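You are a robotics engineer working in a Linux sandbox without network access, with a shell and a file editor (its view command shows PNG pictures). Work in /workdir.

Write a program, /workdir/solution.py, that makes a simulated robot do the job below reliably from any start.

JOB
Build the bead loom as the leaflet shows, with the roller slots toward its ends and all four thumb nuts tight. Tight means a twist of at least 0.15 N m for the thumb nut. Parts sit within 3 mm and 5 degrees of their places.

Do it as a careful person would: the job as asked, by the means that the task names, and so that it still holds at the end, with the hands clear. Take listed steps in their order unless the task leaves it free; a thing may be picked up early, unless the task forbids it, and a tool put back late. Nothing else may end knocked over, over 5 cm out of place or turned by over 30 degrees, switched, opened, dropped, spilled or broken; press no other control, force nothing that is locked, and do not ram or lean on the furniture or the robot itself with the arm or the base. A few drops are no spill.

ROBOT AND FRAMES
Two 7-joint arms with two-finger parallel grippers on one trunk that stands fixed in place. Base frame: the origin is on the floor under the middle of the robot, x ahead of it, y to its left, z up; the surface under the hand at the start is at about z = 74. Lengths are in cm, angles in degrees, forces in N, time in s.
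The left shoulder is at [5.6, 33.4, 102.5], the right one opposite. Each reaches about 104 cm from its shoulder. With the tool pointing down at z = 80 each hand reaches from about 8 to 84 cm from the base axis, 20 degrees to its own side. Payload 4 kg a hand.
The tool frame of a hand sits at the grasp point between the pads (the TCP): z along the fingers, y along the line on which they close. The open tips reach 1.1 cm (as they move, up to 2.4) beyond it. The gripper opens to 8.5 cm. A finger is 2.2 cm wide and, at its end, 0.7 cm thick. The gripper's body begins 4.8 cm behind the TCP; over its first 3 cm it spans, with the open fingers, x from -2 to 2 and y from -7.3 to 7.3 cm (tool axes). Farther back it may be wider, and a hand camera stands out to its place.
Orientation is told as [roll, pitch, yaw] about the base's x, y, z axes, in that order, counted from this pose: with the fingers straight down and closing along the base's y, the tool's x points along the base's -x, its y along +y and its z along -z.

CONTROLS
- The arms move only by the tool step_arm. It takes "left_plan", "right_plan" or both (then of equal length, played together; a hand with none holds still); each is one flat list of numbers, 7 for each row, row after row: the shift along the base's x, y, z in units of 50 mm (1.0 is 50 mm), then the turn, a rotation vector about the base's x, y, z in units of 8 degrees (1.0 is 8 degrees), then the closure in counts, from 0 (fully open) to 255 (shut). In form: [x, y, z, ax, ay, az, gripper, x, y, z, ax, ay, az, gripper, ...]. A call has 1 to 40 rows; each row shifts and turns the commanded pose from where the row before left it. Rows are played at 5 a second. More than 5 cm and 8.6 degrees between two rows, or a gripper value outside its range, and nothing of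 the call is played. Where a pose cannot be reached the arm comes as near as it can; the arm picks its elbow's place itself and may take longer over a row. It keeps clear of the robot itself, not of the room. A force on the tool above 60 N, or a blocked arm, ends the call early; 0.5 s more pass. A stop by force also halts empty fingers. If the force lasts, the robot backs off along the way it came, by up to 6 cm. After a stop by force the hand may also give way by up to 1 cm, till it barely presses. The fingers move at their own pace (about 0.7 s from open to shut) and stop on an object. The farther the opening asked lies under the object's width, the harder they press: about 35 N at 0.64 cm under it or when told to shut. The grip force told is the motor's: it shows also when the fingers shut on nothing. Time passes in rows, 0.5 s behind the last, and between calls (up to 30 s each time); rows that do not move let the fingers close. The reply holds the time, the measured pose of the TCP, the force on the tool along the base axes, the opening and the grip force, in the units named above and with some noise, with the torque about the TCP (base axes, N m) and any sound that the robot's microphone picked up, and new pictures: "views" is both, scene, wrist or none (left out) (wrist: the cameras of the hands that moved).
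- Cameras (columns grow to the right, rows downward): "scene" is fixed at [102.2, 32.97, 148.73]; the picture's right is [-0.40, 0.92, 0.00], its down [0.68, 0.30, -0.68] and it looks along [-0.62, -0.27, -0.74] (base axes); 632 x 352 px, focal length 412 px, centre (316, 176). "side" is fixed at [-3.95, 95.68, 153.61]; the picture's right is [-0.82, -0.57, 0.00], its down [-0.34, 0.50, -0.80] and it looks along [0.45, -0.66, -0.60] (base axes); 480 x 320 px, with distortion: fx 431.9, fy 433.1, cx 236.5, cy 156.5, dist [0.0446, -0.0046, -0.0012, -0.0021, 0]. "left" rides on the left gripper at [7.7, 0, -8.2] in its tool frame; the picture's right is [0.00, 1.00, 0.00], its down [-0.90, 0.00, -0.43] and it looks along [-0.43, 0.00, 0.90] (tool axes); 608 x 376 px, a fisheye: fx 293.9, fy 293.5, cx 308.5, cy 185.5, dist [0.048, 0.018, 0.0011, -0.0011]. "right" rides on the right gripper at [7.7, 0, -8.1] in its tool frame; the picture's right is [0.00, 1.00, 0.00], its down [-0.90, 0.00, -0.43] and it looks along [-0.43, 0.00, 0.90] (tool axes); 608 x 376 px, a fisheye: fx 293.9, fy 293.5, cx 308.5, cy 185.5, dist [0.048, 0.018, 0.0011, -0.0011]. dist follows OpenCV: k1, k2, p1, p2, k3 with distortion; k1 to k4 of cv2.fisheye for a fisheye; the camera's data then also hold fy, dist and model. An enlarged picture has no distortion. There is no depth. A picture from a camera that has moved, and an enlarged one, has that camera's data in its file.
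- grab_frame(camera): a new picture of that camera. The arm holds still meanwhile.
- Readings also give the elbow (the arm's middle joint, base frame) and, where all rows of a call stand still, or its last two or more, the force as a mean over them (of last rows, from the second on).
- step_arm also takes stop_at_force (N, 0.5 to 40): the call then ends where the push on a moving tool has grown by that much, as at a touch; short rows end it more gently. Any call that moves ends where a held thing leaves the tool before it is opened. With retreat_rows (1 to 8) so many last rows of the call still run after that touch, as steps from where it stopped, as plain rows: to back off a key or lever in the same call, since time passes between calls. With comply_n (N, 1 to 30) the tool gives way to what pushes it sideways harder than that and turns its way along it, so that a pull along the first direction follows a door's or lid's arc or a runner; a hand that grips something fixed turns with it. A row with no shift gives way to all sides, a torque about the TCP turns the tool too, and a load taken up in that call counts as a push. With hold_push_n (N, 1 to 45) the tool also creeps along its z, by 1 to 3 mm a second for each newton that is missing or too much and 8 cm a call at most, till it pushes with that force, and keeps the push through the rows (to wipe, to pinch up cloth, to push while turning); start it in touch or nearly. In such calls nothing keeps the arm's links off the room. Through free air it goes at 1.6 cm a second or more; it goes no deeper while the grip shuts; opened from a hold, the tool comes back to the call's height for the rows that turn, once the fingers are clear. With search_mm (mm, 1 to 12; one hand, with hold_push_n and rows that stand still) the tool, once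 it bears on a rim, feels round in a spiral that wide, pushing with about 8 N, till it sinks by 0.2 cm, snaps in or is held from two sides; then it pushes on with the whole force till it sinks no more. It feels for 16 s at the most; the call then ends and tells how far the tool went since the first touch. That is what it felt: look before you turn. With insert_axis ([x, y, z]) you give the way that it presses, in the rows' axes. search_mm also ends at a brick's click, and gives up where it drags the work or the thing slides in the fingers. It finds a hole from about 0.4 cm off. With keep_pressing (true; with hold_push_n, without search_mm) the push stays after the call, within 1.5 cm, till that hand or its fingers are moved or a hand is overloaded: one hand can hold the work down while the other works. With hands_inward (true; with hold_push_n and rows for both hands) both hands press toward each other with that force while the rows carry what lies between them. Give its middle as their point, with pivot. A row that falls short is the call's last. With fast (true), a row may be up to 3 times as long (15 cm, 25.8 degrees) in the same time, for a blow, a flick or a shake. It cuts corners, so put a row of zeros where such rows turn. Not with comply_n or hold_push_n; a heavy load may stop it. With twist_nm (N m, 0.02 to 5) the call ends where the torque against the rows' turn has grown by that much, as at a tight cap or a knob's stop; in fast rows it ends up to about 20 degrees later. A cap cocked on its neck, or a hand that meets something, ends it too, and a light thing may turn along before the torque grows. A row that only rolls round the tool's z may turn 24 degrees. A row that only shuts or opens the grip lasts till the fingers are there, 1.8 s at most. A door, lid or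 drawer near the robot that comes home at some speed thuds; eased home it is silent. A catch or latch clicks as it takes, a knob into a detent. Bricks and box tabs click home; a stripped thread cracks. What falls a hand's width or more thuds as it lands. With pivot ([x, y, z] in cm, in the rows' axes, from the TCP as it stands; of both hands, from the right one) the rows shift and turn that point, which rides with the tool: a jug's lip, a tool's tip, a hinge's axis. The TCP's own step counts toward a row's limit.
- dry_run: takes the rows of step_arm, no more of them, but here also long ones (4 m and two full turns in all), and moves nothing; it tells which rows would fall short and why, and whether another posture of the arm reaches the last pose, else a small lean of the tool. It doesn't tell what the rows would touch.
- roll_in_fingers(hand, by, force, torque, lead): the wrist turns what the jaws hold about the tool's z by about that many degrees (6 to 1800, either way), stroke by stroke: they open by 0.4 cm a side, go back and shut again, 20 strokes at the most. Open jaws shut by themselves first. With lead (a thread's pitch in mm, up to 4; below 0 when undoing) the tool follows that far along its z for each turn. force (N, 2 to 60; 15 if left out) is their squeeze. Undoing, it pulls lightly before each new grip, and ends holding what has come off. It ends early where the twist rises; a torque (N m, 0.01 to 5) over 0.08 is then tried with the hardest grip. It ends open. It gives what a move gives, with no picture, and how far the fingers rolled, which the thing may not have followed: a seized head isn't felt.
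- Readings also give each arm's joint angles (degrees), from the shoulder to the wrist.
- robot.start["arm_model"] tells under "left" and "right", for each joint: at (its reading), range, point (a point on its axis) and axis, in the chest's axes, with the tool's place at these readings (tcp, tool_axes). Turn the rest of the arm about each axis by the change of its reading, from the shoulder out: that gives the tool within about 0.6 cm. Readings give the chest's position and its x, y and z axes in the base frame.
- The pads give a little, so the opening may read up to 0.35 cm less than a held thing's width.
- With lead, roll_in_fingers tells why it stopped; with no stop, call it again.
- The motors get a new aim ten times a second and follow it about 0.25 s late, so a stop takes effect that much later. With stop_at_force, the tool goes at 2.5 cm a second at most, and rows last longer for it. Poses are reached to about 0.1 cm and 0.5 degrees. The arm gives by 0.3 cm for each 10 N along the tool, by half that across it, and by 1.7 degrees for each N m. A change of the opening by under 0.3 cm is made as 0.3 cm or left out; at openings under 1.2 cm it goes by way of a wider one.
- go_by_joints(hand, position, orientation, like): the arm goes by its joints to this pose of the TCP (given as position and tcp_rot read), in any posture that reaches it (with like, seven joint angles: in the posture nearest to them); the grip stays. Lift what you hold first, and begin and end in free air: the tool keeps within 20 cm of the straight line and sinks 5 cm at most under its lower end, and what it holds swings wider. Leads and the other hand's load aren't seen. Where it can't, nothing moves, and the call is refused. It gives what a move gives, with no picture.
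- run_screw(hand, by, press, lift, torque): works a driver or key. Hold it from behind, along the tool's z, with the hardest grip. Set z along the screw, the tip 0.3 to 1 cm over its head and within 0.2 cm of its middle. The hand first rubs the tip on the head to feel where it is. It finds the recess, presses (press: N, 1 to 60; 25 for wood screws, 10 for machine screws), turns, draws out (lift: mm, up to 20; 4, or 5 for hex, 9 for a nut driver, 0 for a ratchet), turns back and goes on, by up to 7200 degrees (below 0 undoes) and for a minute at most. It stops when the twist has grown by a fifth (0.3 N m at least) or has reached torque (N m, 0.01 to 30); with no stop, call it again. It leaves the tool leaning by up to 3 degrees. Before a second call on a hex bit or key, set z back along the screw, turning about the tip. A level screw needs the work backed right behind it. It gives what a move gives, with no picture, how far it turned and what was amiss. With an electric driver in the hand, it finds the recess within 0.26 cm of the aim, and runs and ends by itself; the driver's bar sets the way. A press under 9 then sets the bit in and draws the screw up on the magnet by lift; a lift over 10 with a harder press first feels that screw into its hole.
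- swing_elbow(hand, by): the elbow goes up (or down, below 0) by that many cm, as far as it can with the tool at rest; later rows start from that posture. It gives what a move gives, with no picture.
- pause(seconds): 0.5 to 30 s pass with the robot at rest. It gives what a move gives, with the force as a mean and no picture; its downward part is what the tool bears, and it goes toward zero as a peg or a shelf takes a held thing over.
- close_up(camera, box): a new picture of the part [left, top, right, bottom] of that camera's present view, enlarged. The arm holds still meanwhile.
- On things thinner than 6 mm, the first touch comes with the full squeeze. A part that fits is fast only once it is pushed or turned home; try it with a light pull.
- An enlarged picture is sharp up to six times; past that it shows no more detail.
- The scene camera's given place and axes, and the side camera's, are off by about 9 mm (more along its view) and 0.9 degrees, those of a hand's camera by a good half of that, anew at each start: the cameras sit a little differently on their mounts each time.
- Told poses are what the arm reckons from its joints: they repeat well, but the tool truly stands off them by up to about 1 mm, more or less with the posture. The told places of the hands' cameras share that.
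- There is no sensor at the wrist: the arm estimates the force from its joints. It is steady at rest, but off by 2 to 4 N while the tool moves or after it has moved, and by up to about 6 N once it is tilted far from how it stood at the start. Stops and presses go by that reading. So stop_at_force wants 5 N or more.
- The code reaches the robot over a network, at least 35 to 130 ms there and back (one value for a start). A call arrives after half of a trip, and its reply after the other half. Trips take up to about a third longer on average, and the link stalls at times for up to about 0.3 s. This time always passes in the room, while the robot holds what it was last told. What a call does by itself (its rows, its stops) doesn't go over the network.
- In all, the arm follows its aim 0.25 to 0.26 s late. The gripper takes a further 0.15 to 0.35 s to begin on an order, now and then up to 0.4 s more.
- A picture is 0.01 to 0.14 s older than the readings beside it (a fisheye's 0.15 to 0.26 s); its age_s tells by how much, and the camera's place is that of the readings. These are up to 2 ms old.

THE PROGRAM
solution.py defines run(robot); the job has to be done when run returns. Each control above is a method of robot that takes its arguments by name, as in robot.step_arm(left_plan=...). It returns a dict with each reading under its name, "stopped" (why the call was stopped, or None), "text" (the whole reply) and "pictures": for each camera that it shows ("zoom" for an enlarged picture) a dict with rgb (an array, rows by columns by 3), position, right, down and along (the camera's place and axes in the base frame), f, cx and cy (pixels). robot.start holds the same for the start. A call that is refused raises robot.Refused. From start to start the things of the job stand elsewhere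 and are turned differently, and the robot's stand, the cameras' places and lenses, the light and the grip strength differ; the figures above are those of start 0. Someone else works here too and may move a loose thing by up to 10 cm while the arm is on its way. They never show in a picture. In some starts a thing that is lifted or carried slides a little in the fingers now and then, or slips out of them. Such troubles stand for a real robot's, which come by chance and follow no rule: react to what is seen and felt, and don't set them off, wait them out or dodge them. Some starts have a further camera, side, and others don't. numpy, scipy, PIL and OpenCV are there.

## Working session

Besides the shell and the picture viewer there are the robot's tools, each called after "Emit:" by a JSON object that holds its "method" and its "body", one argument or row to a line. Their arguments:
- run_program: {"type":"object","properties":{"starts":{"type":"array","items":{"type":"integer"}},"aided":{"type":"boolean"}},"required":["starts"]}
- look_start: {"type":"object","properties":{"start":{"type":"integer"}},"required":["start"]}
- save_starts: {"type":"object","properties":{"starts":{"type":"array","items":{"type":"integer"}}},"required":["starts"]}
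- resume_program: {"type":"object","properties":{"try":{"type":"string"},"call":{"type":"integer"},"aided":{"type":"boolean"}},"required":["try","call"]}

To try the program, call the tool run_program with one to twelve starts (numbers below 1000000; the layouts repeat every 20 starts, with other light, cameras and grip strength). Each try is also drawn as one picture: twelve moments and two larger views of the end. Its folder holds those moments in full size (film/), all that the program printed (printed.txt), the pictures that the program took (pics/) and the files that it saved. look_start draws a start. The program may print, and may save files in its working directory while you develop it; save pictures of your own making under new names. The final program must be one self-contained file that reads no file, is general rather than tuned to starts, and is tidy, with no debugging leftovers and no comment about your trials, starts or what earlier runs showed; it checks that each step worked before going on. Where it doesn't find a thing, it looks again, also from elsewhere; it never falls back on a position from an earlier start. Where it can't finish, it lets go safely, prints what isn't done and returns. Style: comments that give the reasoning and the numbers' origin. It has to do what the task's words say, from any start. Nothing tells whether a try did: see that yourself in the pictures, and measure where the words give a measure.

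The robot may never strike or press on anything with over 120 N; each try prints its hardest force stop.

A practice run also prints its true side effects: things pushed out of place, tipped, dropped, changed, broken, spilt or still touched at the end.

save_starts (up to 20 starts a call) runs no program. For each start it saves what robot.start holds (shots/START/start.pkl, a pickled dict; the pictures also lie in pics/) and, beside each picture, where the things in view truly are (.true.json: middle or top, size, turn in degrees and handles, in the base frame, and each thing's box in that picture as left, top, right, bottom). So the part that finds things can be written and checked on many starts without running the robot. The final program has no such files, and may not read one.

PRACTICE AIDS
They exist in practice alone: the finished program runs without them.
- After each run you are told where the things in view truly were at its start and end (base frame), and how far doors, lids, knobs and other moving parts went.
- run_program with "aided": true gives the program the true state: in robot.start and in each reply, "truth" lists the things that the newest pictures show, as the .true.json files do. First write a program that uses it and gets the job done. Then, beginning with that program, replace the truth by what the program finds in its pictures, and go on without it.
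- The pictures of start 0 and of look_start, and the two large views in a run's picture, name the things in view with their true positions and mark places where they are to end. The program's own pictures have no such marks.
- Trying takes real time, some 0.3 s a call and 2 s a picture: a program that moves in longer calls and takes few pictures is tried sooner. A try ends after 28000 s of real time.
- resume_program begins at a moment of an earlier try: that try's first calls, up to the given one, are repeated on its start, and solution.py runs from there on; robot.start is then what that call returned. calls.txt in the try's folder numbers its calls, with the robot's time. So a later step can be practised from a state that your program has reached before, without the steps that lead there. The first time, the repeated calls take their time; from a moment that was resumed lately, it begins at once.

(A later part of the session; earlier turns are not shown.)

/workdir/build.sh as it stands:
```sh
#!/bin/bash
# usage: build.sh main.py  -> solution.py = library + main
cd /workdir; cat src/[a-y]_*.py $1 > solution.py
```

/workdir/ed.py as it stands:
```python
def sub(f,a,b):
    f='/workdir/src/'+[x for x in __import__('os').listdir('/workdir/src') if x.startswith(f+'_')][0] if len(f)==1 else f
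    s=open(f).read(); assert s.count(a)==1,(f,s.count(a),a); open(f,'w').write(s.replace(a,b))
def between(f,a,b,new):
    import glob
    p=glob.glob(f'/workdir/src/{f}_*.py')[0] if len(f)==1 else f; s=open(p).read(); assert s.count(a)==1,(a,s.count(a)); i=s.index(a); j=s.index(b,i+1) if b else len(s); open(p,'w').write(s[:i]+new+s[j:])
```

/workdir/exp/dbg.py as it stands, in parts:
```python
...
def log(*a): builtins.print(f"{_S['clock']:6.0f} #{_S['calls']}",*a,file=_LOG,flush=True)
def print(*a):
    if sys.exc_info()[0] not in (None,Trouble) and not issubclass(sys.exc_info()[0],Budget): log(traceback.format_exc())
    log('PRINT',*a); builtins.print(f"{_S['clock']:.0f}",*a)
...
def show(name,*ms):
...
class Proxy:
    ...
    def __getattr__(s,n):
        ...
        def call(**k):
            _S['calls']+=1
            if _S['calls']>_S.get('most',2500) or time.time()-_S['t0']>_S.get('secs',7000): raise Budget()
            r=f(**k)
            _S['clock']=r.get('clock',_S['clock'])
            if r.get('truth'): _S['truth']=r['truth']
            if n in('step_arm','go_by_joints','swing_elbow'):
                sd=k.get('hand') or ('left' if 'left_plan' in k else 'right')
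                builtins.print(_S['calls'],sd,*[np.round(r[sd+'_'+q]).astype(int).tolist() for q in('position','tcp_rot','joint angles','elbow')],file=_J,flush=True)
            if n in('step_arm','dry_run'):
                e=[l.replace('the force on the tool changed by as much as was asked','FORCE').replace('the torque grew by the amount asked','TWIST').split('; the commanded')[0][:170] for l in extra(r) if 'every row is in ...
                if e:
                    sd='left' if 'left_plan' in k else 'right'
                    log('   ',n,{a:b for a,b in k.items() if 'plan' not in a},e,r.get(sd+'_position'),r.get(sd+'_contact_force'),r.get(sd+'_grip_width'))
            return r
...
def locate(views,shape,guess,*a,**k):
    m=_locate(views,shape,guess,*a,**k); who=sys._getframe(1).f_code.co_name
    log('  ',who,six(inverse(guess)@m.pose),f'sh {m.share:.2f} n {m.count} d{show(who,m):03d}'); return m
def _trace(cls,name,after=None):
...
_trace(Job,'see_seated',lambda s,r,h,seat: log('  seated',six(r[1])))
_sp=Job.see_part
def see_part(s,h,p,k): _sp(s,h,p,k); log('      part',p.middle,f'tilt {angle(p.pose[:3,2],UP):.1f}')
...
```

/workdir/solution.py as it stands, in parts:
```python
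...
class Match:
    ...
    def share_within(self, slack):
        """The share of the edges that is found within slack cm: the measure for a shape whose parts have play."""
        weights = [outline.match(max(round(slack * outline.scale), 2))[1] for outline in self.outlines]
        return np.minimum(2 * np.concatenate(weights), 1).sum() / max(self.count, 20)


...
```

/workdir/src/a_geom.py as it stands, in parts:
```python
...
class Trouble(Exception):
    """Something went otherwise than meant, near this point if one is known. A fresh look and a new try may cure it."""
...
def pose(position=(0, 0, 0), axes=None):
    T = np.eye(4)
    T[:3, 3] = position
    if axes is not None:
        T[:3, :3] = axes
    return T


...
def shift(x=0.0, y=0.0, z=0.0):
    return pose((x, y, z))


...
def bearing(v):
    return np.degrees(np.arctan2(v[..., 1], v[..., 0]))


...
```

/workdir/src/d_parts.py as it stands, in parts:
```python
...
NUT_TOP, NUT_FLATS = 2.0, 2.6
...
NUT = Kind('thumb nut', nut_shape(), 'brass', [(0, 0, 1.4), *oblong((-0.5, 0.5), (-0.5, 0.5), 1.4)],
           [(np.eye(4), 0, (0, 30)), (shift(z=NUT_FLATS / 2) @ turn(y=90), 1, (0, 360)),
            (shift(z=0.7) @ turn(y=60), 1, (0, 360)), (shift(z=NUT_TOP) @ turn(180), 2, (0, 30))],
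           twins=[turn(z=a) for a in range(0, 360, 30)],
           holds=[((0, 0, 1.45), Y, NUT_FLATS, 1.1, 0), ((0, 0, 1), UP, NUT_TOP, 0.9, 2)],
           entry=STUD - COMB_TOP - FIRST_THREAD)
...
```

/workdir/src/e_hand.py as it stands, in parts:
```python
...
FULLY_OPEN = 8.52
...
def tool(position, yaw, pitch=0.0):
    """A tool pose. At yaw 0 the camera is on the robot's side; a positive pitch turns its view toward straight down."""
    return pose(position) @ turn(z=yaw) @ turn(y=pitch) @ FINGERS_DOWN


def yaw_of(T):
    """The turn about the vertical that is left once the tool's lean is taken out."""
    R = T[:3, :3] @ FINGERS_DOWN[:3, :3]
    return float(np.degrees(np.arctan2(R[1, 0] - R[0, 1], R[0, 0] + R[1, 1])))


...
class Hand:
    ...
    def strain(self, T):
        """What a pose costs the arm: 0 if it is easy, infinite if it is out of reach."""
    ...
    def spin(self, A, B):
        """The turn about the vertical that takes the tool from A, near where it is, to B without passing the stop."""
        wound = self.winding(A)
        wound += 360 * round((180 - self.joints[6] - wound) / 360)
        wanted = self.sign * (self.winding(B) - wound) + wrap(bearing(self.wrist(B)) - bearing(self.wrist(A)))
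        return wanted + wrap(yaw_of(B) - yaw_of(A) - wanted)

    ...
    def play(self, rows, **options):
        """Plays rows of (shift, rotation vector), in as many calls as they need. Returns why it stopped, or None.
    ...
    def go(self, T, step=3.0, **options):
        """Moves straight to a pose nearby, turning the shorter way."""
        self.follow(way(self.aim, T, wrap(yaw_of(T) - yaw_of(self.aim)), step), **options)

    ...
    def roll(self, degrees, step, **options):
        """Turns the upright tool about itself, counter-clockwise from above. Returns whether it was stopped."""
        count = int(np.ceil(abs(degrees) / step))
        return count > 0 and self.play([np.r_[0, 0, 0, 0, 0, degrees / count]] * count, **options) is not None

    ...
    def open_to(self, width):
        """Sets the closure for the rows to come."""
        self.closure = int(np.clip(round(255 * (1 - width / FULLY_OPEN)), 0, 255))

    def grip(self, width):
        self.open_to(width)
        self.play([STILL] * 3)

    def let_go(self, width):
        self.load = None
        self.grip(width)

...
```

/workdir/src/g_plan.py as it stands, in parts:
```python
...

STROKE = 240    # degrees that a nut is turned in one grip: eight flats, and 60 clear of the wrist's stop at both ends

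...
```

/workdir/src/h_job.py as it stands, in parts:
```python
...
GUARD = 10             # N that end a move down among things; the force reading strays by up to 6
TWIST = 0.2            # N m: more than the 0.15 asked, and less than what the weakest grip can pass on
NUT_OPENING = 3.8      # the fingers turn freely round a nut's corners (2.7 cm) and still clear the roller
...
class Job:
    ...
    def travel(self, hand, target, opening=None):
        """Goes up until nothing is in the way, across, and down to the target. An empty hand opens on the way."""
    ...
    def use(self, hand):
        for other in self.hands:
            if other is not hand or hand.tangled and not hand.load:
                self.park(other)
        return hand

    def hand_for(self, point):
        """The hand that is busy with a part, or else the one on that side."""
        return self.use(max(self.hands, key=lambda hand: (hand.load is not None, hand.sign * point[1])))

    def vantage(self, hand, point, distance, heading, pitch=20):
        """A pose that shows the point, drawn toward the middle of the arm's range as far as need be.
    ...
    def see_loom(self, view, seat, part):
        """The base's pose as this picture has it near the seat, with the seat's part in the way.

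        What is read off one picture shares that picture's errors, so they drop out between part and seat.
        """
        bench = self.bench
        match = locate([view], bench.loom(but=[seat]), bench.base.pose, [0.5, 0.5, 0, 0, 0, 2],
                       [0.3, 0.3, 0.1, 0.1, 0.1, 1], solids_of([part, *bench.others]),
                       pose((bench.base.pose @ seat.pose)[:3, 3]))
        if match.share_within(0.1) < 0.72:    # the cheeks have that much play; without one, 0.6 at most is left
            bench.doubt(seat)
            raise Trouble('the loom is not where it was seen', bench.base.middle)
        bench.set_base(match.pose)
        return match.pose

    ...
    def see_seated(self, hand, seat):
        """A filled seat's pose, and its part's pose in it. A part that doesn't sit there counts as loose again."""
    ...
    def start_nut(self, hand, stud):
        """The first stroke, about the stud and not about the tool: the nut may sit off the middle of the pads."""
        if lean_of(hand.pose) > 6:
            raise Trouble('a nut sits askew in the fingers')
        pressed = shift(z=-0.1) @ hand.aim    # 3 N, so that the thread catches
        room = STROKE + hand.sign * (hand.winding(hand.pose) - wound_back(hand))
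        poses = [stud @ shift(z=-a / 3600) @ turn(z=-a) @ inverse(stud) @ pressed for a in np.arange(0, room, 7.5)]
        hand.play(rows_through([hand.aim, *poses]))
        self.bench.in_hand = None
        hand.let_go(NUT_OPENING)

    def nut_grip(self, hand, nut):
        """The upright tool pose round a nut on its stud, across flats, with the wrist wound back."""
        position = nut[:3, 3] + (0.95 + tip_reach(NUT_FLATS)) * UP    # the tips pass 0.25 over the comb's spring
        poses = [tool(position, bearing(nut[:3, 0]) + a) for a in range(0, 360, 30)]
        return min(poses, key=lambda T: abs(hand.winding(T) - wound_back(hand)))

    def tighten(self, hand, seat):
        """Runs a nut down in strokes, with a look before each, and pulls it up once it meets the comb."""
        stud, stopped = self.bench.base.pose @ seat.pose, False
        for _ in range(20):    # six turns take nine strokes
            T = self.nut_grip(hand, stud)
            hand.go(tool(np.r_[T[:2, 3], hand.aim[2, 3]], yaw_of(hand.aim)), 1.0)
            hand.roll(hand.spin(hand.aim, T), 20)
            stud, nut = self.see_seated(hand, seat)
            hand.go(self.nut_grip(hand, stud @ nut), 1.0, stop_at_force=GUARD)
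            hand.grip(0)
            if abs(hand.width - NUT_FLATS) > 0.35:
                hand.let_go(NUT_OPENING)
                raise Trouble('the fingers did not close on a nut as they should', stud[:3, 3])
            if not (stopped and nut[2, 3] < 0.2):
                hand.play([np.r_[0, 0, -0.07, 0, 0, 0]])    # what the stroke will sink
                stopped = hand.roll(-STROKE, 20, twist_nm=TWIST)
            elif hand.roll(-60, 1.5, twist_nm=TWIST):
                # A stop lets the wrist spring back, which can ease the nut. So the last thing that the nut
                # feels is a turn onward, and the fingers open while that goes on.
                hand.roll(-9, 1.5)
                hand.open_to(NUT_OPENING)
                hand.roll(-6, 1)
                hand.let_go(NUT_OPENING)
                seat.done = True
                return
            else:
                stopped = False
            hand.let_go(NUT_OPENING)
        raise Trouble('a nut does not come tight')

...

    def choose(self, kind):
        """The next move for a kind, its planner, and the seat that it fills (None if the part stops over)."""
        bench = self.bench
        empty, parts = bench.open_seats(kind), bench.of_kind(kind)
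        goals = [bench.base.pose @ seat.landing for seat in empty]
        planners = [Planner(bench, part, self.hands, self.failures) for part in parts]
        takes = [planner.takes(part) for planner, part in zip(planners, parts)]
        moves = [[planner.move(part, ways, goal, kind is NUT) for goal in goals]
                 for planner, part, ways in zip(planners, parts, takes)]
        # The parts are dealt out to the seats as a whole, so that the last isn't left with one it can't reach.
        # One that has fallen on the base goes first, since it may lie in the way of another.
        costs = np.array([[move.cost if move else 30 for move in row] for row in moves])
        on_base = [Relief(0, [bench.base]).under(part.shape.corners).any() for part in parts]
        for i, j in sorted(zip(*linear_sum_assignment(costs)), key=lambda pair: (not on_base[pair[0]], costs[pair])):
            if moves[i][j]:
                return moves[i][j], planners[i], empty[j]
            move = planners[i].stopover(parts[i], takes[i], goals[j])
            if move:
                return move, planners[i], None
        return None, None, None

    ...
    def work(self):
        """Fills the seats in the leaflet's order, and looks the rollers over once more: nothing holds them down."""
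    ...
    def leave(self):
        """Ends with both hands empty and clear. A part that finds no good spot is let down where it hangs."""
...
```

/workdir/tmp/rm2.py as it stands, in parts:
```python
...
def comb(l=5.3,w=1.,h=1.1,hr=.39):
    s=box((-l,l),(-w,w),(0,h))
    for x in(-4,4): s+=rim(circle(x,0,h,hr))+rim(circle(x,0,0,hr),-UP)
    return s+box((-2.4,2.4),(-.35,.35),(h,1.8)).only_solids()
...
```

```bash
cd /workdir; for r in 008 009 010 011 012; do echo == $r; ls runs/${r}_start3 | head -8 | tr '\n' ' '; echo; wc -l runs/${r}_start3/log.txt; done; cut -c1-250 runs/012_start3/log.txt | head -70
```

```text
== 008
calls.txt d000_cheek.jpg d001_hover.jpg d002_hover.jpg d003_cheek.jpg d004_hover.jpg d005_hover.jpg d006_cheek.jpg 
224 runs/008_start3/log.txt
== 009
calls.txt film film.png log.txt p0.jpg p1.jpg p2.jpg p20.jpg 
67 runs/009_start3/log.txt
== 010
calls.txt film film.png log.txt pics printed.txt solution.py 
0 runs/010_start3/log.txt
== 011
calls.txt film film.png log.txt p0.jpg p1.jpg p2.jpg p20.jpg 
67 runs/011_start3/log.txt
== 012
calls.txt film film.png log.txt printed.txt solution.py 
38 runs/012_start3/log.txt
tight 0.15 606.9 [50.51, -5.41, 86.36] -45.9 M 0.16 w 2.6 33.2 [(75.0, -90.0), (84.1, -61.0)] ['stopped in row 3 (right hand): the torque grew by the amount asked; the commanded pose is now the measured one']
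tight 0.2 612.0 [50.48, -5.41, 86.36] -47.2 M 0.24 w 2.6 32.8 [(75.0, -90.0), (84.1, -62.0)] ['stopped in row 4 (right hand): the torque grew by the amount asked; the commanded pose is now the measured one']
tight 0.25 617.8 [50.45, -5.41, 86.33] -48.6 M 0.2 w 2.6 32.5 [(75.0, -90.0), (84.1, -62.0)] ['stopped in row 5 (right hand): the torque grew by the amount asked; the commanded pose is now the measured one']
tight 0.3 623.6 [50.42, -5.38, 86.34] -47.9 M 0.16 w 2.6 32.6 [(75.0, -90.0), (84.1, -62.0)] ['stopped in row 4 (right hand): the torque grew by the amount asked; the commanded pose is now the measured one']
tight 0.35 628.6 [50.4, -5.36, 86.37] -47.6 M 0.21 w 2.6 32.6 [(75.0, -90.0), (84.1, -62.0)] ['stopped in row 4 (right hand): the torque grew by the amount asked; the commanded pose is now the measured one']
tight 0.4 635.7 [50.37, -5.38, 86.41] -51.3 M 0.28 w 2.64 32.5 [(75.0, -90.0), (84.1, -62.0)] ['stopped in row 8 (right hand): the torque grew by the amount asked; the commanded pose is now the measured one']
tight 0.5 641.5 [50.34, -5.35, 86.47] -48.5 M 0.33 w 2.6 33.1 [(75.0, -90.0), (84.1, -62.0)] ['stopped in row 5 (right hand): the torque grew by the amount asked; the commanded pose is now the measured one']
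tight 0.6 648.8 [50.27, -5.3, 86.47] -51.6 M 0.19 w 2.64 32.6 [(75.0, -90.0), (84.1, -62.0)] ['stopped in row 9 (right hand): the torque grew by the amount asked; the commanded pose is now the measured one']
free 0.08 1 652.1 [50.27, -5.29, 86.48] -46.5 M 0.18 w 3.52 0.1 [(75.0, -90.0), (84.1, -62.0)] ['stopped in row 3 (right hand): the torque grew by the amount asked; the commanded pose is now the measured one']
free 0.08 8 655.0 [50.27, -5.31, 86.48] -49.6 M 0.12 w 3.52 0.0 [(75.0, -90.0), (84.1, -62.0)] ['stopped in row 2 (right hand): the torque grew by the amount asked; the commanded pose is now the measured one']
free 0.08 20 657.8 [50.28, -5.36, 86.49] -48.1 M 0.22 w 3.52 0.0 [(75.0, -90.0), (84.1, -62.0)] ['stopped in row 2 (right hand): the torque grew by the amount asked; the commanded pose is now the measured one']
free 0.1 1 661.7 [50.25, -5.37, 86.49] -50.0 M 0.14 w 3.52 0.0 [(75.0, -90.0), (84.1, -62.0)] ['stopped in row 5 (right hand): the torque grew by the amount asked; the commanded pose is now the measured one']
free 0.1 8 664.6 [50.26, -5.4, 86.38] -47.6 M 0.14 w 3.52 0.1 [(75.0, -90.0), (84.1, -62.0)] ['stopped in row 2 (right hand): the torque grew by the amount asked; the commanded pose is now the measured one']
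free 0.1 20 669.2 [50.26, -5.35, 86.35] 154.7 M 0.13 w 3.52 0.0 [(75.0, -90.0), (84.1, -62.0)] []
free 0.12 1 674.5 [50.29, -5.39, 86.38] -47.2 M 0.14 w 3.52 0.1 [(75.0, -90.0), (84.1, -62.0)] ['stopped in row 4 (right hand): the torque grew by the amount asked; the commanded pose is now the measured one']
free 0.12 8 677.5 [50.33, -5.37, 86.35] -54.0 M 0.11 w 3.52 0.0 [(75.0, -90.0), (84.1, -62.0)] ['stopped in row 3 (right hand): the torque grew by the amount asked; the commanded pose is now the measured one']
free 0.12 20 681.9 [50.35, -5.37, 86.3] 154.5 M 0.17 w 3.52 0.1 [(75.0, -90.0), (84.1, -62.0)] []
free 0.15 1 693.1 [50.34, -5.42, 86.33] -80.1 M 0.13 w 3.52 0.0 [(75.0, -90.0), (84.1, -62.0)] []
free 0.15 8 698.4 [50.27, -5.44, 86.31] -125.4 M 0.17 w 3.52 0.1 [(75.0, -90.0), (84.1, -62.0)] []
free 0.15 20 703.6 [50.38, -5.32, 86.43] 154.4 M 0.15 w 3.52 0.1 [(75.0, -90.0), (84.1, -62.0)] []
free 0.2 1 714.9 [50.39, -5.39, 86.28] -79.8 M 0.1 w 3.52 0.1 [(75.0, -90.0), (84.1, -62.0)] []
free 0.2 8 719.6 [50.36, -5.38, 86.33] -125.4 M 0.1 w 3.52 0.0 [(75.0, -90.0), (84.1, -62.0)] []
free 0.2 20 726.7 [50.35, -5.41, 86.35] 154.4 M 0.05 w 3.52 0.0 [(75.0, -90.0), (84.1, -62.0)] []
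weak 182 0.15 733.2 [50.36, -5.37, 86.33] -46.4 M 0.11 w 2.6 17.8 [(75.0, -90.0), (84.1, -61.0)] ['stopped in row 3 (right hand): the torque grew by the amount asked; the commanded pose is now the measured one']
weak 182 0.2 738.4 [50.35, -5.37, 86.35] -47.4 M 0.08 w 2.6 17.7 [(75.0, -90.0), (84.1, -62.0)] ['stopped in row 4 (right hand): the torque grew by the amount asked; the commanded pose is now the measured one']
weak 182 0.25 744.4 [50.33, -5.37, 86.35] -49.0 M 0.31 w 2.64 17.9 [(75.0, -90.0), (84.1, -62.0)] ['stopped in row 5 (right hand): the torque grew by the amount asked; the commanded pose is now the measured one']
weak 182 0.3 752.2 [50.3, -5.32, 86.37] -51.7 M 0.21 w 2.64 19.3 [(75.0, -90.0), (84.1, -62.0)] ['stopped in row 8 (right hand): the torque grew by the amount asked; the commanded pose is now the measured one']
weak 186 0.15 757.1 [50.31, -5.3, 86.41] -46.0 M 0.18 w 2.6 18.2 [(75.0, -90.0), (84.1, -61.0)] ['stopped in row 3 (right hand): the torque grew by the amount asked; the commanded pose is now the measured one']
weak 186 0.2 763.2 [50.29, -5.28, 86.41] -49.0 M 0.23 w 2.64 18.6 [(75.0, -90.0), (84.1, -62.0)] ['stopped in row 5 (right hand): the torque grew by the amount asked; the commanded pose is now the measured one']
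weak 186 0.25 769.2 [50.23, -5.24, 86.42] -49.5 M 0.22 w 2.64 18.2 [(75.0, -90.0), (84.1, -62.0)] ['stopped in row 6 (right hand): the torque grew by the amount asked; the commanded pose is now the measured one']
weak 186 0.3 782.3 [50.26, -5.25, 86.47] -79.6 M 0.41 w 2.64 18.2 [(75.0, -90.0), (84.1, -62.0)] []
weak 190 0.15 787.5 [50.23, -5.24, 86.39] -46.7 M 0.15 w 2.6 19.2 [(75.0, -90.0), (84.1, -61.0)] ['stopped in row 3 (right hand): the torque grew by the amount asked; the commanded pose is now the measured one']
weak 190 0.2 792.6 [50.22, -5.23, 86.41] -47.8 M 0.29 w 2.6 19.1 [(75.0, -90.0), (84.1, -62.0)] ['stopped in row 4 (right hand): the torque grew by the amount asked; the commanded pose is now the measured one']
weak 190 0.25 799.6 [50.19, -5.23, 86.44] -50.6 M 0.27 w 2.64 19.7 [(75.0, -90.0), (84.1, -62.0)] ['stopped in row 7 (right hand): the torque grew by the amount asked; the commanded pose is now the measured one']
weak 190 0.3 812.5 [50.22, -5.17, 86.49] -80.0 M 0.34 w 2.64 19.3 [(75.0, -90.0), (84.1, -62.0)] []
rif 0.2 826.8 [50.22, -5.28, 86.54] -49.9 M 0.15 w 3.93 0.0 [(75.0, -90.0), (84.1, -60.0)] ['fingers rolled: 2.0', 'strokes: 2', 'stopped: the twist at the wrist rose to the torque asked for']
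rif 0.3 839.2 [50.26, -5.3, 86.59] -59.9 M 0.24 w 3.96 0.1 [(75.0, -90.0), (84.1, -58.0)] ['fingers rolled: 2.0', 'strokes: 2', 'stopped: the twist at the wrist rose to the torque asked for']
rif 0.6 846.5 [50.4, -5.29, 86.57] -119.8 M 0.27 w 4.08 0.0 [(75.0, -91.0), (84.1, -62.0)] ['fingers rolled: 60.0', 'strokes: 1']
```

```bash
cd /workdir; cat exp/n2.py; cut -c1-250 runs/011_start3/log.txt | head -70
```

```text
def run(robot):
    cl=[255]
    def step(rows,tag,**o):
        plan=np.c_[np.array(rows,float)/[5,5,5,8,8,8],np.full(len(rows),cl[0])]
        r=robot.step_arm(right_plan=plan.ravel().tolist(),**o)
        tr=[(t['name'][:7],t['centre'][2],t['yaw']) for t in r.get('truth',[]) if t['name']=='loom base' or t['name']=='thumb nut' and t['centre'][2]>80]
        if tag: log(tag,r['clock'],r['right_position'],r['right_tcp_rot'][2],'F',r['right_contact_force'],'M',r['right_wrist_torque'][2],'w',r['right_grip_width'],tr,[e[:70] for e in extra(r) if 'truth' not in e])
        return r
    Z=[0]*6
    def roll(a,n): return [[0,0,0,0,0,a]]*n
    def pic(n):
        p=robot.close_up(camera='right',box=[230,130,390,290])['pictures']['zoom']; cv2.imwrite(f'p{n}.jpg',p['rgb'][:,:,::-1])
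    def mz(n=6): 
        m=[robot.pause(seconds=.5)['right_wrist_torque'][2] for _ in range(n)]; log('   mz',np.round(np.mean(m),3),m)
    r=robot.start
    log(r["right joints allow a turn about the tool's z of"])
    for k in range(4):
        turned=(-45.3-r['right_tcp_rot'][2])%360
        cl[0]=150; step([Z,Z],'')
        n=int(np.ceil(turned/20))
        step(roll(turned/n,n)+[[0,0,-.04,0,0,0]],' back'); pic(k); mz()
        cl[0]=255; step([Z,Z],' shut'); mz()
        for j in range(8):
            r=step(roll(-10,3),'stroke',twist_nm=.4); mz(4)
            if r['stopped']: break
        if r['stopped']: break
    pic(20)
[150.0, -280.0]
 back 401.0 [50.5, -5.4, 86.43] -45.5 F [2.1, 0.3, -1.6] M 0.17 w 3.52 [('loom ba', 75.0, -90.0), ('thumb n', 84.2, 131.0)] []
   mz 0.14 [0.14, 0.14, 0.14, 0.14, 0.14, 0.14]
 shut 409.1 [50.53, -5.41, 86.45] -45.6 F [1.9, 0.0, -1.3] M 0.15 w 2.68 [('loom ba', 75.0, -90.0), ('thumb n', 84.2, 131.0)] []
   mz 0.148 [0.15, 0.15, 0.15, 0.15, 0.14, 0.15]
stroke 416.7 [50.53, -5.43, 86.44] -75.6 F [1.4, -0.1, -1.0] M 0.15 w 2.68 [('loom ba', 75.0, -90.0), ('thumb n', 84.2, 101.0)] []
   mz 0.143 [0.14, 0.14, 0.15, 0.14]
stroke 422.2 [50.55, -5.44, 86.42] -105.7 F [0.3, -0.6, -0.6] M 0.12 w 2.68 [('loom ba', 75.0, -90.0), ('thumb n', 84.2, 71.0)] []
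   mz 0.12 [0.12, 0.12, 0.12, 0.12]
stroke 427.6 [50.51, -5.44, 86.41] -135.5 F [1.2, -0.8, -0.9] M 0.04 w 2.68 [('loom ba', 75.0, -90.0), ('thumb n', 84.2, 42.0)] []
   mz 0.042 [0.04, 0.04, 0.05, 0.04]
stroke 433.1 [50.51, -5.44, 86.41] -165.8 F [0.2, 0.1, -0.4] M 0.16 w 2.68 [('loom ba', 75.0, -90.0), ('thumb n', 84.2, 11.0)] []
   mz 0.135 [0.13, 0.13, 0.14, 0.14]
stroke 438.6 [50.51, -5.46, 86.42] 164.5 F [0.5, -0.5, 0.3] M 0.12 w 2.68 [('loom ba', 75.0, -90.0), ('thumb n', 84.2, -19.0)] []
   mz 0.12 [0.12, 0.12, 0.12, 0.12]
stroke 444.1 [50.51, -5.43, 86.41] 134.3 F [-0.2, -1.1, -1.4] M 0.19 w 2.68 [('loom ba', 75.0, -90.0), ('thumb n', 84.2, -49.0)] []
   mz 0.185 [0.18, 0.18, 0.19, 0.19]
stroke 449.6 [50.48, -5.45, 86.44] 104.4 F [-2.5, -0.2, 1.0] M 0.15 w 2.68 [('loom ba', 75.0, -90.0), ('thumb n', 84.2, -79.0)] []
   mz 0.145 [0.15, 0.15, 0.14, 0.14]
stroke 455.0 [50.49, -5.4, 86.45] 74.4 F [0.5, -0.2, -0.8] M 0.16 w 2.68 [('loom ba', 75.0, -90.0), ('thumb n', 84.3, -109.0)] []
   mz 0.14 [0.14, 0.14, 0.14, 0.14]
 back 465.0 [50.47, -5.41, 86.45] -45.2 F [0.9, -0.9, -1.3] M 0.16 w 3.56 [('loom ba', 75.0, -90.0), ('thumb n', 84.2, -109.0)] []
   mz 0.185 [0.19, 0.18, 0.18, 0.18, 0.19, 0.19]
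 shut 473.2 [50.5, -5.45, 86.45] -45.3 F [0.7, -0.9, -0.9] M 0.17 w 2.68 [('loom ba', 75.0, -90.0), ('thumb n', 84.2, -109.0)] []
   mz 0.17 [0.17, 0.17, 0.17, 0.17, 0.17, 0.17]
stroke 480.8 [50.5, -5.46, 86.45] -75.3 F [1.0, -1.6, 0.6] M 0.19 w 2.68 [('loom ba', 75.0, -90.0), ('thumb n', 84.2, -139.0)] []
   mz 0.2 [0.2, 0.2, 0.2, 0.2]
stroke 486.2 [50.51, -5.48, 86.42] -105.3 F [-1.1, -0.3, -1.5] M 0.11 w 2.68 [('loom ba', 75.0, -90.0), ('thumb n', 84.2, -169.0)] []
   mz 0.112 [0.11, 0.11, 0.11, 0.12]
stroke 491.7 [50.51, -5.46, 86.41] -135.5 F [-0.9, -1.6, -0.5] M 0.09 w 2.68 [('loom ba', 75.0, -90.0), ('thumb n', 84.2, 161.0)] []
   mz 0.1 [0.1, 0.1, 0.1, 0.1]
stroke 497.1 [50.5, -5.46, 86.4] -165.2 F [-0.9, 0.1, -1.0] M 0.29 w 2.68 [('loom ba', 75.0, -90.0), ('thumb n', 84.1, 132.0)] []
   mz 0.288 [0.28, 0.29, 0.29, 0.29]
stroke 502.6 [50.49, -5.45, 86.39] 164.6 F [-1.3, 0.1, 1.7] M 0.13 w 2.68 [('loom ba', 75.0, -90.0), ('thumb n', 84.1, 101.0)] []
   mz 0.12 [0.12, 0.12, 0.12, 0.12]
stroke 508.1 [50.47, -5.45, 86.39] 134.7 F [1.4, 1.7, -1.1] M 0.2 w 2.68 [('loom ba', 75.0, -90.0), ('thumb n', 84.1, 71.0)] []
   mz 0.2 [0.2, 0.2, 0.2, 0.2]
stroke 513.5 [50.48, -5.44, 86.37] 104.4 F [-0.9, -0.5, 0.0] M 0.09 w 2.68 [('loom ba', 75.0, -90.0), ('thumb n', 84.1, 41.0)] []
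   mz 0.078 [0.07, 0.08, 0.08, 0.08]
stroke 519.0 [50.48, -5.43, 86.36] 74.7 F [-1.0, 0.0, -0.8] M 0.22 w 2.68 [('loom ba', 75.0, -90.0), ('thumb n', 84.1, 11.0)] []
   mz 0.215 [0.21, 0.21, 0.22, 0.22]
 back 529.3 [50.53, -5.39, 86.35] -45.4 F [0.8, -1.0, -0.9] M 0.15 w 3.56 [('loom ba', 75.0, -90.0), ('thumb n', 84.1, 11.0)] []
   mz 0.152 [0.15, 0.15, 0.15, 0.15, 0.16, 0.15]
 shut 537.2 [50.53, -5.41, 86.36] -45.5 F [0.8, -1.1, -0.8] M 0.21 w 2.68 [('loom ba', 75.0, -90.0), ('thumb n', 84.1, 11.0)] []
   mz 0.21 [0.21, 0.21, 0.21, 0.21, 0.21, 0.21]
stroke 544.9 [50.53, -5.39, 86.35] -75.6 F [0.9, 1.1, 0.3] M 0.22 w 2.68 [('loom ba', 75.0, -90.0), ('thumb n', 84.1, -19.0)] []
   mz 0.2 [0.2, 0.2, 0.2, 0.2]
stroke 550.3 [50.54, -5.38, 86.34] -105.0 F [-0.2, -1.1, 0.2] M 0.19 w 2.68 [('loom ba', 75.0, -90.0), ('thumb n', 84.1, -48.0)] []
   mz 0.17 [0.17, 0.17, 0.17, 0.17]
stroke 555.8 [50.55, -5.4, 86.33] -135.1 F [-1.0, -0.8, 0.1] M 0.28 w 2.64 [('loom ba', 75.0, -90.0), ('thumb n', 84.1, -62.0)] []
   mz 0.24 [0.25, 0.24, 0.24, 0.23]
stroke 561.6 [50.53, -5.4, 86.33] -165.0 F [1.6, -1.4, -1.2] M 0.22 w 2.64 [('loom ba', 75.0, -90.0), ('thumb n', 84.1, -62.0)] []
   mz 0.2 [0.21, 0.2, 0.2, 0.19]
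stroke 568.2 [50.46, -5.43, 86.35] 164.9 F [1.1, -0.2, -0.5] M 0.31 w 2.6 [('loom ba', 75.0, -90.0), ('thumb n', 84.1, -62.0)] []
   mz 0.302 [0.31, 0.3, 0.3, 0.3]
stroke 574.9 [50.52, -5.42, 86.42] 135.0 F [0.0, 0.2, 0.4] M 0.2 w 2.64 [('loom ba', 75.0, -90.0), ('thumb n', 84.1, -62.0)] []
   mz 0.195 [0.2, 0.2, 0.19, 0.19]
stroke 580.9 [50.48, -5.47, 86.34] 104.7 F [-0.9, -0.5, -0.6] M 0.27 w 2.64 [('loom ba', 75.0, -90.0), ('thumb n', 84.1, -62.0)] []
   mz 0.25 [0.25, 0.25, 0.25, 0.25]
stroke 586.7 [50.47, -5.42, 86.31] 74.8 F [-1.9, -0.1, 0.3] M 0.21 w 2.64 [('loom ba', 75.0, -90.0), ('thumb n', 84.1, -62.0)] []
   mz 0.188 [0.19, 0.19, 0.19, 0.18]
 back 597.0 [50.52, -5.4, 86.34] -45.3 F [1.6, -0.1, -0.8] M 0.07 w 3.52 [('loom ba', 75.0, -90.0), ('thumb n', 84.1, -62.0)] []
   mz 0.075 [0.08, 0.07, 0.08, 0.07, 0.07, 0.08]
 shut 604.9 [50.52, -5.42, 86.36] -45.4 F [1.5, -0.3, -0.8] M 0.08 w 2.6 [('loom ba', 75.0, -90.0), ('thumb n', 84.1, -62.0)] []
   mz 0.08 [0.08, 0.08, 0.08, 0.08, 0.08, 0.08]
stroke 612.3 [50.48, -5.42, 86.33] -51.0 F [-1.4, 0.2, -0.7] M 0.01 w 2.68 [('loom ba', 75.0, -90.0), ('thumb n', 84.1, -53.0)] ['stopped in row 2 (right hand): the torque grew by the amount asked; th']
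   mz 0.028 [0.02, 0.02, 0.03, 0.04]
```

```bash
cd /workdir; cp -r src old/src_025; cat > tmp/e1.py <<'E'
from ed import *
between('h','    def tighten(self, hand, seat):','    def choose(self, kind):','''    def turn_nut(self, hand, nut, pull_up):
        """Grips the nut, turns it and lets go. Returns how far the shut fingers went, and whether a twist stopped them."""
        hand.go(self.nut_grip(hand, nut), 1.0, stop_at_force=GUARD)
        hand.grip(0)
        if abs(hand.width - NUT_FLATS) > 0.35:
            hand.let_go(NUT_OPENING)
            raise Trouble('the fingers did not close on a nut as they should', nut[:3, 3])
        start = yaw_of(hand.pose)
        if pull_up:
            stopped = hand.roll(-60, 1.5, twist_nm=TWIST)
            hand.roll(-10, 1.5)    # a stop lets the wrist spring back, which can ease the nut
        else:
            hand.play([np.r_[0, 0, -0.06, 0, 0, 0]])    # what the stroke will sink
            stopped = hand.roll(-STROKE, 20, twist_nm=TWIST)
        went = yaw_of(hand.pose) - start
        if pull_up:    # the last thing that the nut feels is a turn onward: the fingers open while that goes on
            hand.open_to(NUT_OPENING)
            hand.roll(-6, 1)
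        hand.let_go(NUT_OPENING)
        return went, stopped

    def tighten(self, hand, seat):
        """Runs a nut down in strokes, with a look after each, and pulls it up once it seems to have met the comb.

        The twist reading strays by more than the 0.15 N m asked, so a stop proves nothing. The proof is a nut that is
        down and that stayed behind the turning fingers: the pads slip round it at 0.3 N m even with half their grip.
        """
        stud, due, stopped, pull_up = self.bench.base.pose @ seat.pose, None, False, False
        for _ in range(24):    # six turns take ten strokes
            # The wrist winds back above the nut. Lower down, a finger that brushed the spring could throw the end over.
            over = shift(z=NUT_TOP) @ self.nut_grip(hand, stud)
            hand.go(tool(over[:3, 3], yaw_of(hand.aim)), 1.0)
            hand.roll(hand.spin(hand.aim, over), 20)
            stud, nut = self.see_seated(hand, seat)
            heading, down = bearing(nut[:3, 0]), nut[2, 3] < 0.2
            behind = due is not None and 6 < (heading - due) % 30 < 21    # its flats repeat every 30 degrees
            if down and behind and pull_up:
                return hand.go(shift(z=4) @ hand.aim, 1.5)
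            pull_up = down and (stopped or behind) and not pull_up
            went, stopped = self.turn_nut(hand, stud @ nut, pull_up)
            due = heading + went
        raise Trouble('a nut does not come tight')

    def finish(self, seat, hand=None):
        """Makes sure of a filled seat. The hand that has just filled it is still there."""
        goal = self.bench.base.pose @ seat.pose
        if seat.kind is NUT:
            if not hand:
                hand = self.use(min(self.hands, key=lambda h: h.strain(shift(z=7) @ self.nut_grip(h, goal))))
                self.travel(hand, shift(z=NUT_TOP) @ self.nut_grip(hand, goal), NUT_OPENING)
            self.tighten(hand, seat)
        else:
            if not hand:
                hand = self.hand_for(goal[:3, 3])
                self.travel(hand, self.vantage(hand, goal[:3, 3], 22, 60, 0), FULLY_OPEN)
            self.see_seated(hand, seat)
        seat.done = True

''')
sub('h',"pressed = shift(z=-0.1) @ hand.aim    # 3 N, so that the thread catches","pressed = shift(z=hand.pose[2, 3] - hand.aim[2, 3] - 0.1) @ hand.aim    # 3 N, so that the thread catches")
sub('h',"TWIST = 0.2            # N m: more than the 0.15 asked, and less than what the weakest grip can pass on","TWIST = 0.3            # N m that end a stroke: more than the reading mostly strays, less than the pads pass on")
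sub('g',"STROKE = 240    # degrees that a nut is turned in one grip: eight flats, and 60 clear of the wrist's stop at both ends",
"# Degrees that a nut is turned in one grip. That keeps 60 clear of the wrist's stop at both ends, and the half flat\n# over seven shows whether the nut has followed.\nSTROKE = 225")
sub('h',"raise Trouble('the loom is not where it was seen', bench.base.middle)","raise Trouble('the loom does not stand as it was built', bench.base.middle)")
E
cat ed.py; PYTHONPATH=. python3 tmp/e1.py; grep -n "def tighten" -A3 src/h_job.py; grep -n "def choose" src/h_job.py; awk 'length>120{print FILENAME": "FNR}' src/*.py
```

```text
def sub(f,a,b):
    f='/workdir/src/'+[x for x in __import__('os').listdir('/workdir/src') if x.startswith(f+'_')][0] if len(f)==1 else f
    s=open(f).read(); assert s.count(a)==1,(f,s.count(a),a); open(f,'w').write(s.replace(a,b))
def between(f,a,b,new):
    import glob
    p=glob.glob(f'/workdir/src/{f}_*.py')[0] if len(f)==1 else f; s=open(p).read(); assert s.count(a)==1,(a,s.count(a)); i=s.index(a); j=s.index(b,i+1) if b else len(s); open(p,'w').write(s[:i]+new+s[j:])
377:    def tighten(self, hand, seat):
378-        """Runs a nut down in strokes, with a look after each, and pulls it up once it seems to have met the comb.
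379-
380-        The twist reading strays by more than the 0.15 N m asked, so a stop proves nothing. The proof is a nut that is
414:    def choose(self, kind):
src/h_job.py: 357
```

```bash
cd /workdir; cat > tmp/e2.py <<'E'
from ed import *
sub('h','"""Grips the nut, turns it and lets go. Returns how far the shut fingers went, and whether a twist stopped them."""','"""Grips the nut, turns it and lets go. Returns how far the shut fingers went, and if a twist stopped them."""')
sub('h',"down and that stayed behind the turning fingers: the pads slip round it at 0.3 N m even with half their grip.","down and that stayed behind the turning fingers, for the pads slip round it only at some 0.4 N m.")
sub('exp/dbg.py',"""f'sh {m.share:.2f} n {m.count} d{show(who,m):03d}'); return m""","""f'sh {m.share:.2f} n {m.count} d{show(who,m):03d}',f'within {m.share_within(0.1):.2f}' if who=='see_loom' else ''); return m""")
sub('exp/dbg.py',"_sp=Job.see_part","_trace(Job,'turn_nut',lambda s,r,h,n,p: log('  turned',p,f'{r[0]:.1f}',r[1],'squeeze',_S.get('sq')))\n_sp=Job.see_part")
sub('exp/dbg.py',"            if r.get('truth'): _S['truth']=r['truth']\n","            if r.get('truth'): _S['truth']=r['truth']\n            _S['sq']=max(_S.get('sq',0),r.get('left_finger_force',0),r.get('right_finger_force',0))\n")
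E
PYTHONPATH=. python3 tmp/e2.py; cat > exp/t_nuts.py <<'E'


def main(robot):
    job=Job(robot); job.work()
    builtins.print('done',sum(s.done for s in job.bench.seats),round(_S['clock']))
    log('RECHECK'); out=[]
    for seat in job.bench.seats:
        if seat.kind is NUT and seat.done:
            goal=job.bench.base.pose@seat.pose
            hand=job.use(min(job.hands,key=lambda h:h.strain(shift(z=7)@job.nut_grip(h,goal))))
            job.travel(hand,shift(z=2)@job.nut_grip(hand,goal),NUT_OPENING)
            stud,a=job.see_seated(hand,seat)
            job.turn_nut(hand,stud@a,True)
            over=shift(z=2)@job.nut_grip(hand,stud)
            hand.go(tool(over[:3,3],yaw_of(hand.aim)),1.0); hand.roll(hand.spin(hand.aim,over),20)
            stud,b=job.see_seated(hand,seat)
            out.append(f'{(bearing(b[:3,0])-bearing(a[:3,0])+15)%30-15:+.1f}/z{b[2,3]:.2f}')
            hand.go(shift(z=4)@hand.aim,1.5)
    builtins.print('recheck',*out,'squeeze',_S['sq'])
    job.leave()
E
./build.sh "exp/dbg.py exp/t_nuts.py"; python3 -m py_compile solution.py && echo ok; awk 'length>120{print FILENAME": "FNR}' src/*.py; sed -n 335,398p src/h_job.py
```

```text
ok
                break
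        self.bench.doubt(seat)
        raise Trouble(f'a {kind.name} would not go into its place')

    def start_nut(self, hand, stud):
        """The first stroke, about the stud and not about the tool: the nut may sit off the middle of the pads."""
        if lean_of(hand.pose) > 6:
            raise Trouble('a nut sits askew in the fingers')
        pressed = shift(z=hand.pose[2, 3] - hand.aim[2, 3] - 0.1) @ hand.aim    # 3 N, so that the thread catches
        room = STROKE + hand.sign * (hand.winding(hand.pose) - wound_back(hand))
        poses = [stud @ shift(z=-a / 3600) @ turn(z=-a) @ inverse(stud) @ pressed for a in np.arange(0, room, 7.5)]
        hand.play(rows_through([hand.aim, *poses]))
        self.bench.in_hand = None
        hand.let_go(NUT_OPENING)

    def nut_grip(self, hand, nut):
        """The upright tool pose round a nut on its stud, across flats, with the wrist wound back."""
        position = nut[:3, 3] + (0.95 + tip_reach(NUT_FLATS)) * UP    # the tips pass 0.25 over the comb's spring
        poses = [tool(position, bearing(nut[:3, 0]) + a) for a in range(0, 360, 30)]
        return min(poses, key=lambda T: abs(hand.winding(T) - wound_back(hand)))

    def turn_nut(self, hand, nut, pull_up):
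        """Grips the nut, turns it and lets go. Returns how far the shut fingers went, and if a twist stopped them."""
        hand.go(self.nut_grip(hand, nut), 1.0, stop_at_force=GUARD)
        hand.grip(0)
        if abs(hand.width - NUT_FLATS) > 0.35:
            hand.let_go(NUT_OPENING)
            raise Trouble('the fingers did not close on a nut as they should', nut[:3, 3])
        start = yaw_of(hand.pose)
        if pull_up:
            stopped = hand.roll(-60, 1.5, twist_nm=TWIST)
            hand.roll(-10, 1.5)    # a stop lets the wrist spring back, which can ease the nut
        else:
            hand.play([np.r_[0, 0, -0.06, 0, 0, 0]])    # what the stroke will sink
            stopped = hand.roll(-STROKE, 20, twist_nm=TWIST)
        went = yaw_of(hand.pose) - start
        if pull_up:    # the last thing that the nut feels is a turn onward: the fingers open while that goes on
            hand.open_to(NUT_OPENING)
            hand.roll(-6, 1)
        hand.let_go(NUT_OPENING)
        return went, stopped

    def tighten(self, hand, seat):
        """Runs a nut down in strokes, with a look after each, and pulls it up once it seems to have met the comb.

        The twist reading strays by more than the 0.15 N m asked, so a stop proves nothing. The proof is a nut that is
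        down and that stayed behind the turning fingers, for the pads slip round it only at some 0.4 N m.
        """
        stud, due, stopped, pull_up = self.bench.base.pose @ seat.pose, None, False, False
        for _ in range(24):    # six turns take ten strokes
            # The wrist winds back above the nut. Lower down, a finger that brushed the spring could throw the end over.
            over = shift(z=NUT_TOP) @ self.nut_grip(hand, stud)
            hand.go(tool(over[:3, 3], yaw_of(hand.aim)), 1.0)
            hand.roll(hand.spin(hand.aim, over), 20)
            stud, nut = self.see_seated(hand, seat)
            heading, down = bearing(nut[:3, 0]), nut[2, 3] < 0.2
            behind = due is not None and 6 < (heading - due) % 30 < 21    # its flats repeat every 30 degrees
            if down and behind and pull_up:
                return hand.go(shift(z=4) @ hand.aim, 1.5)
            pull_up = down and (stopped or behind) and not pull_up
            went, stopped = self.turn_nut(hand, stud @ nut, pull_up)
            due = heading + went
        raise Trouble('a nut does not come tight')
```

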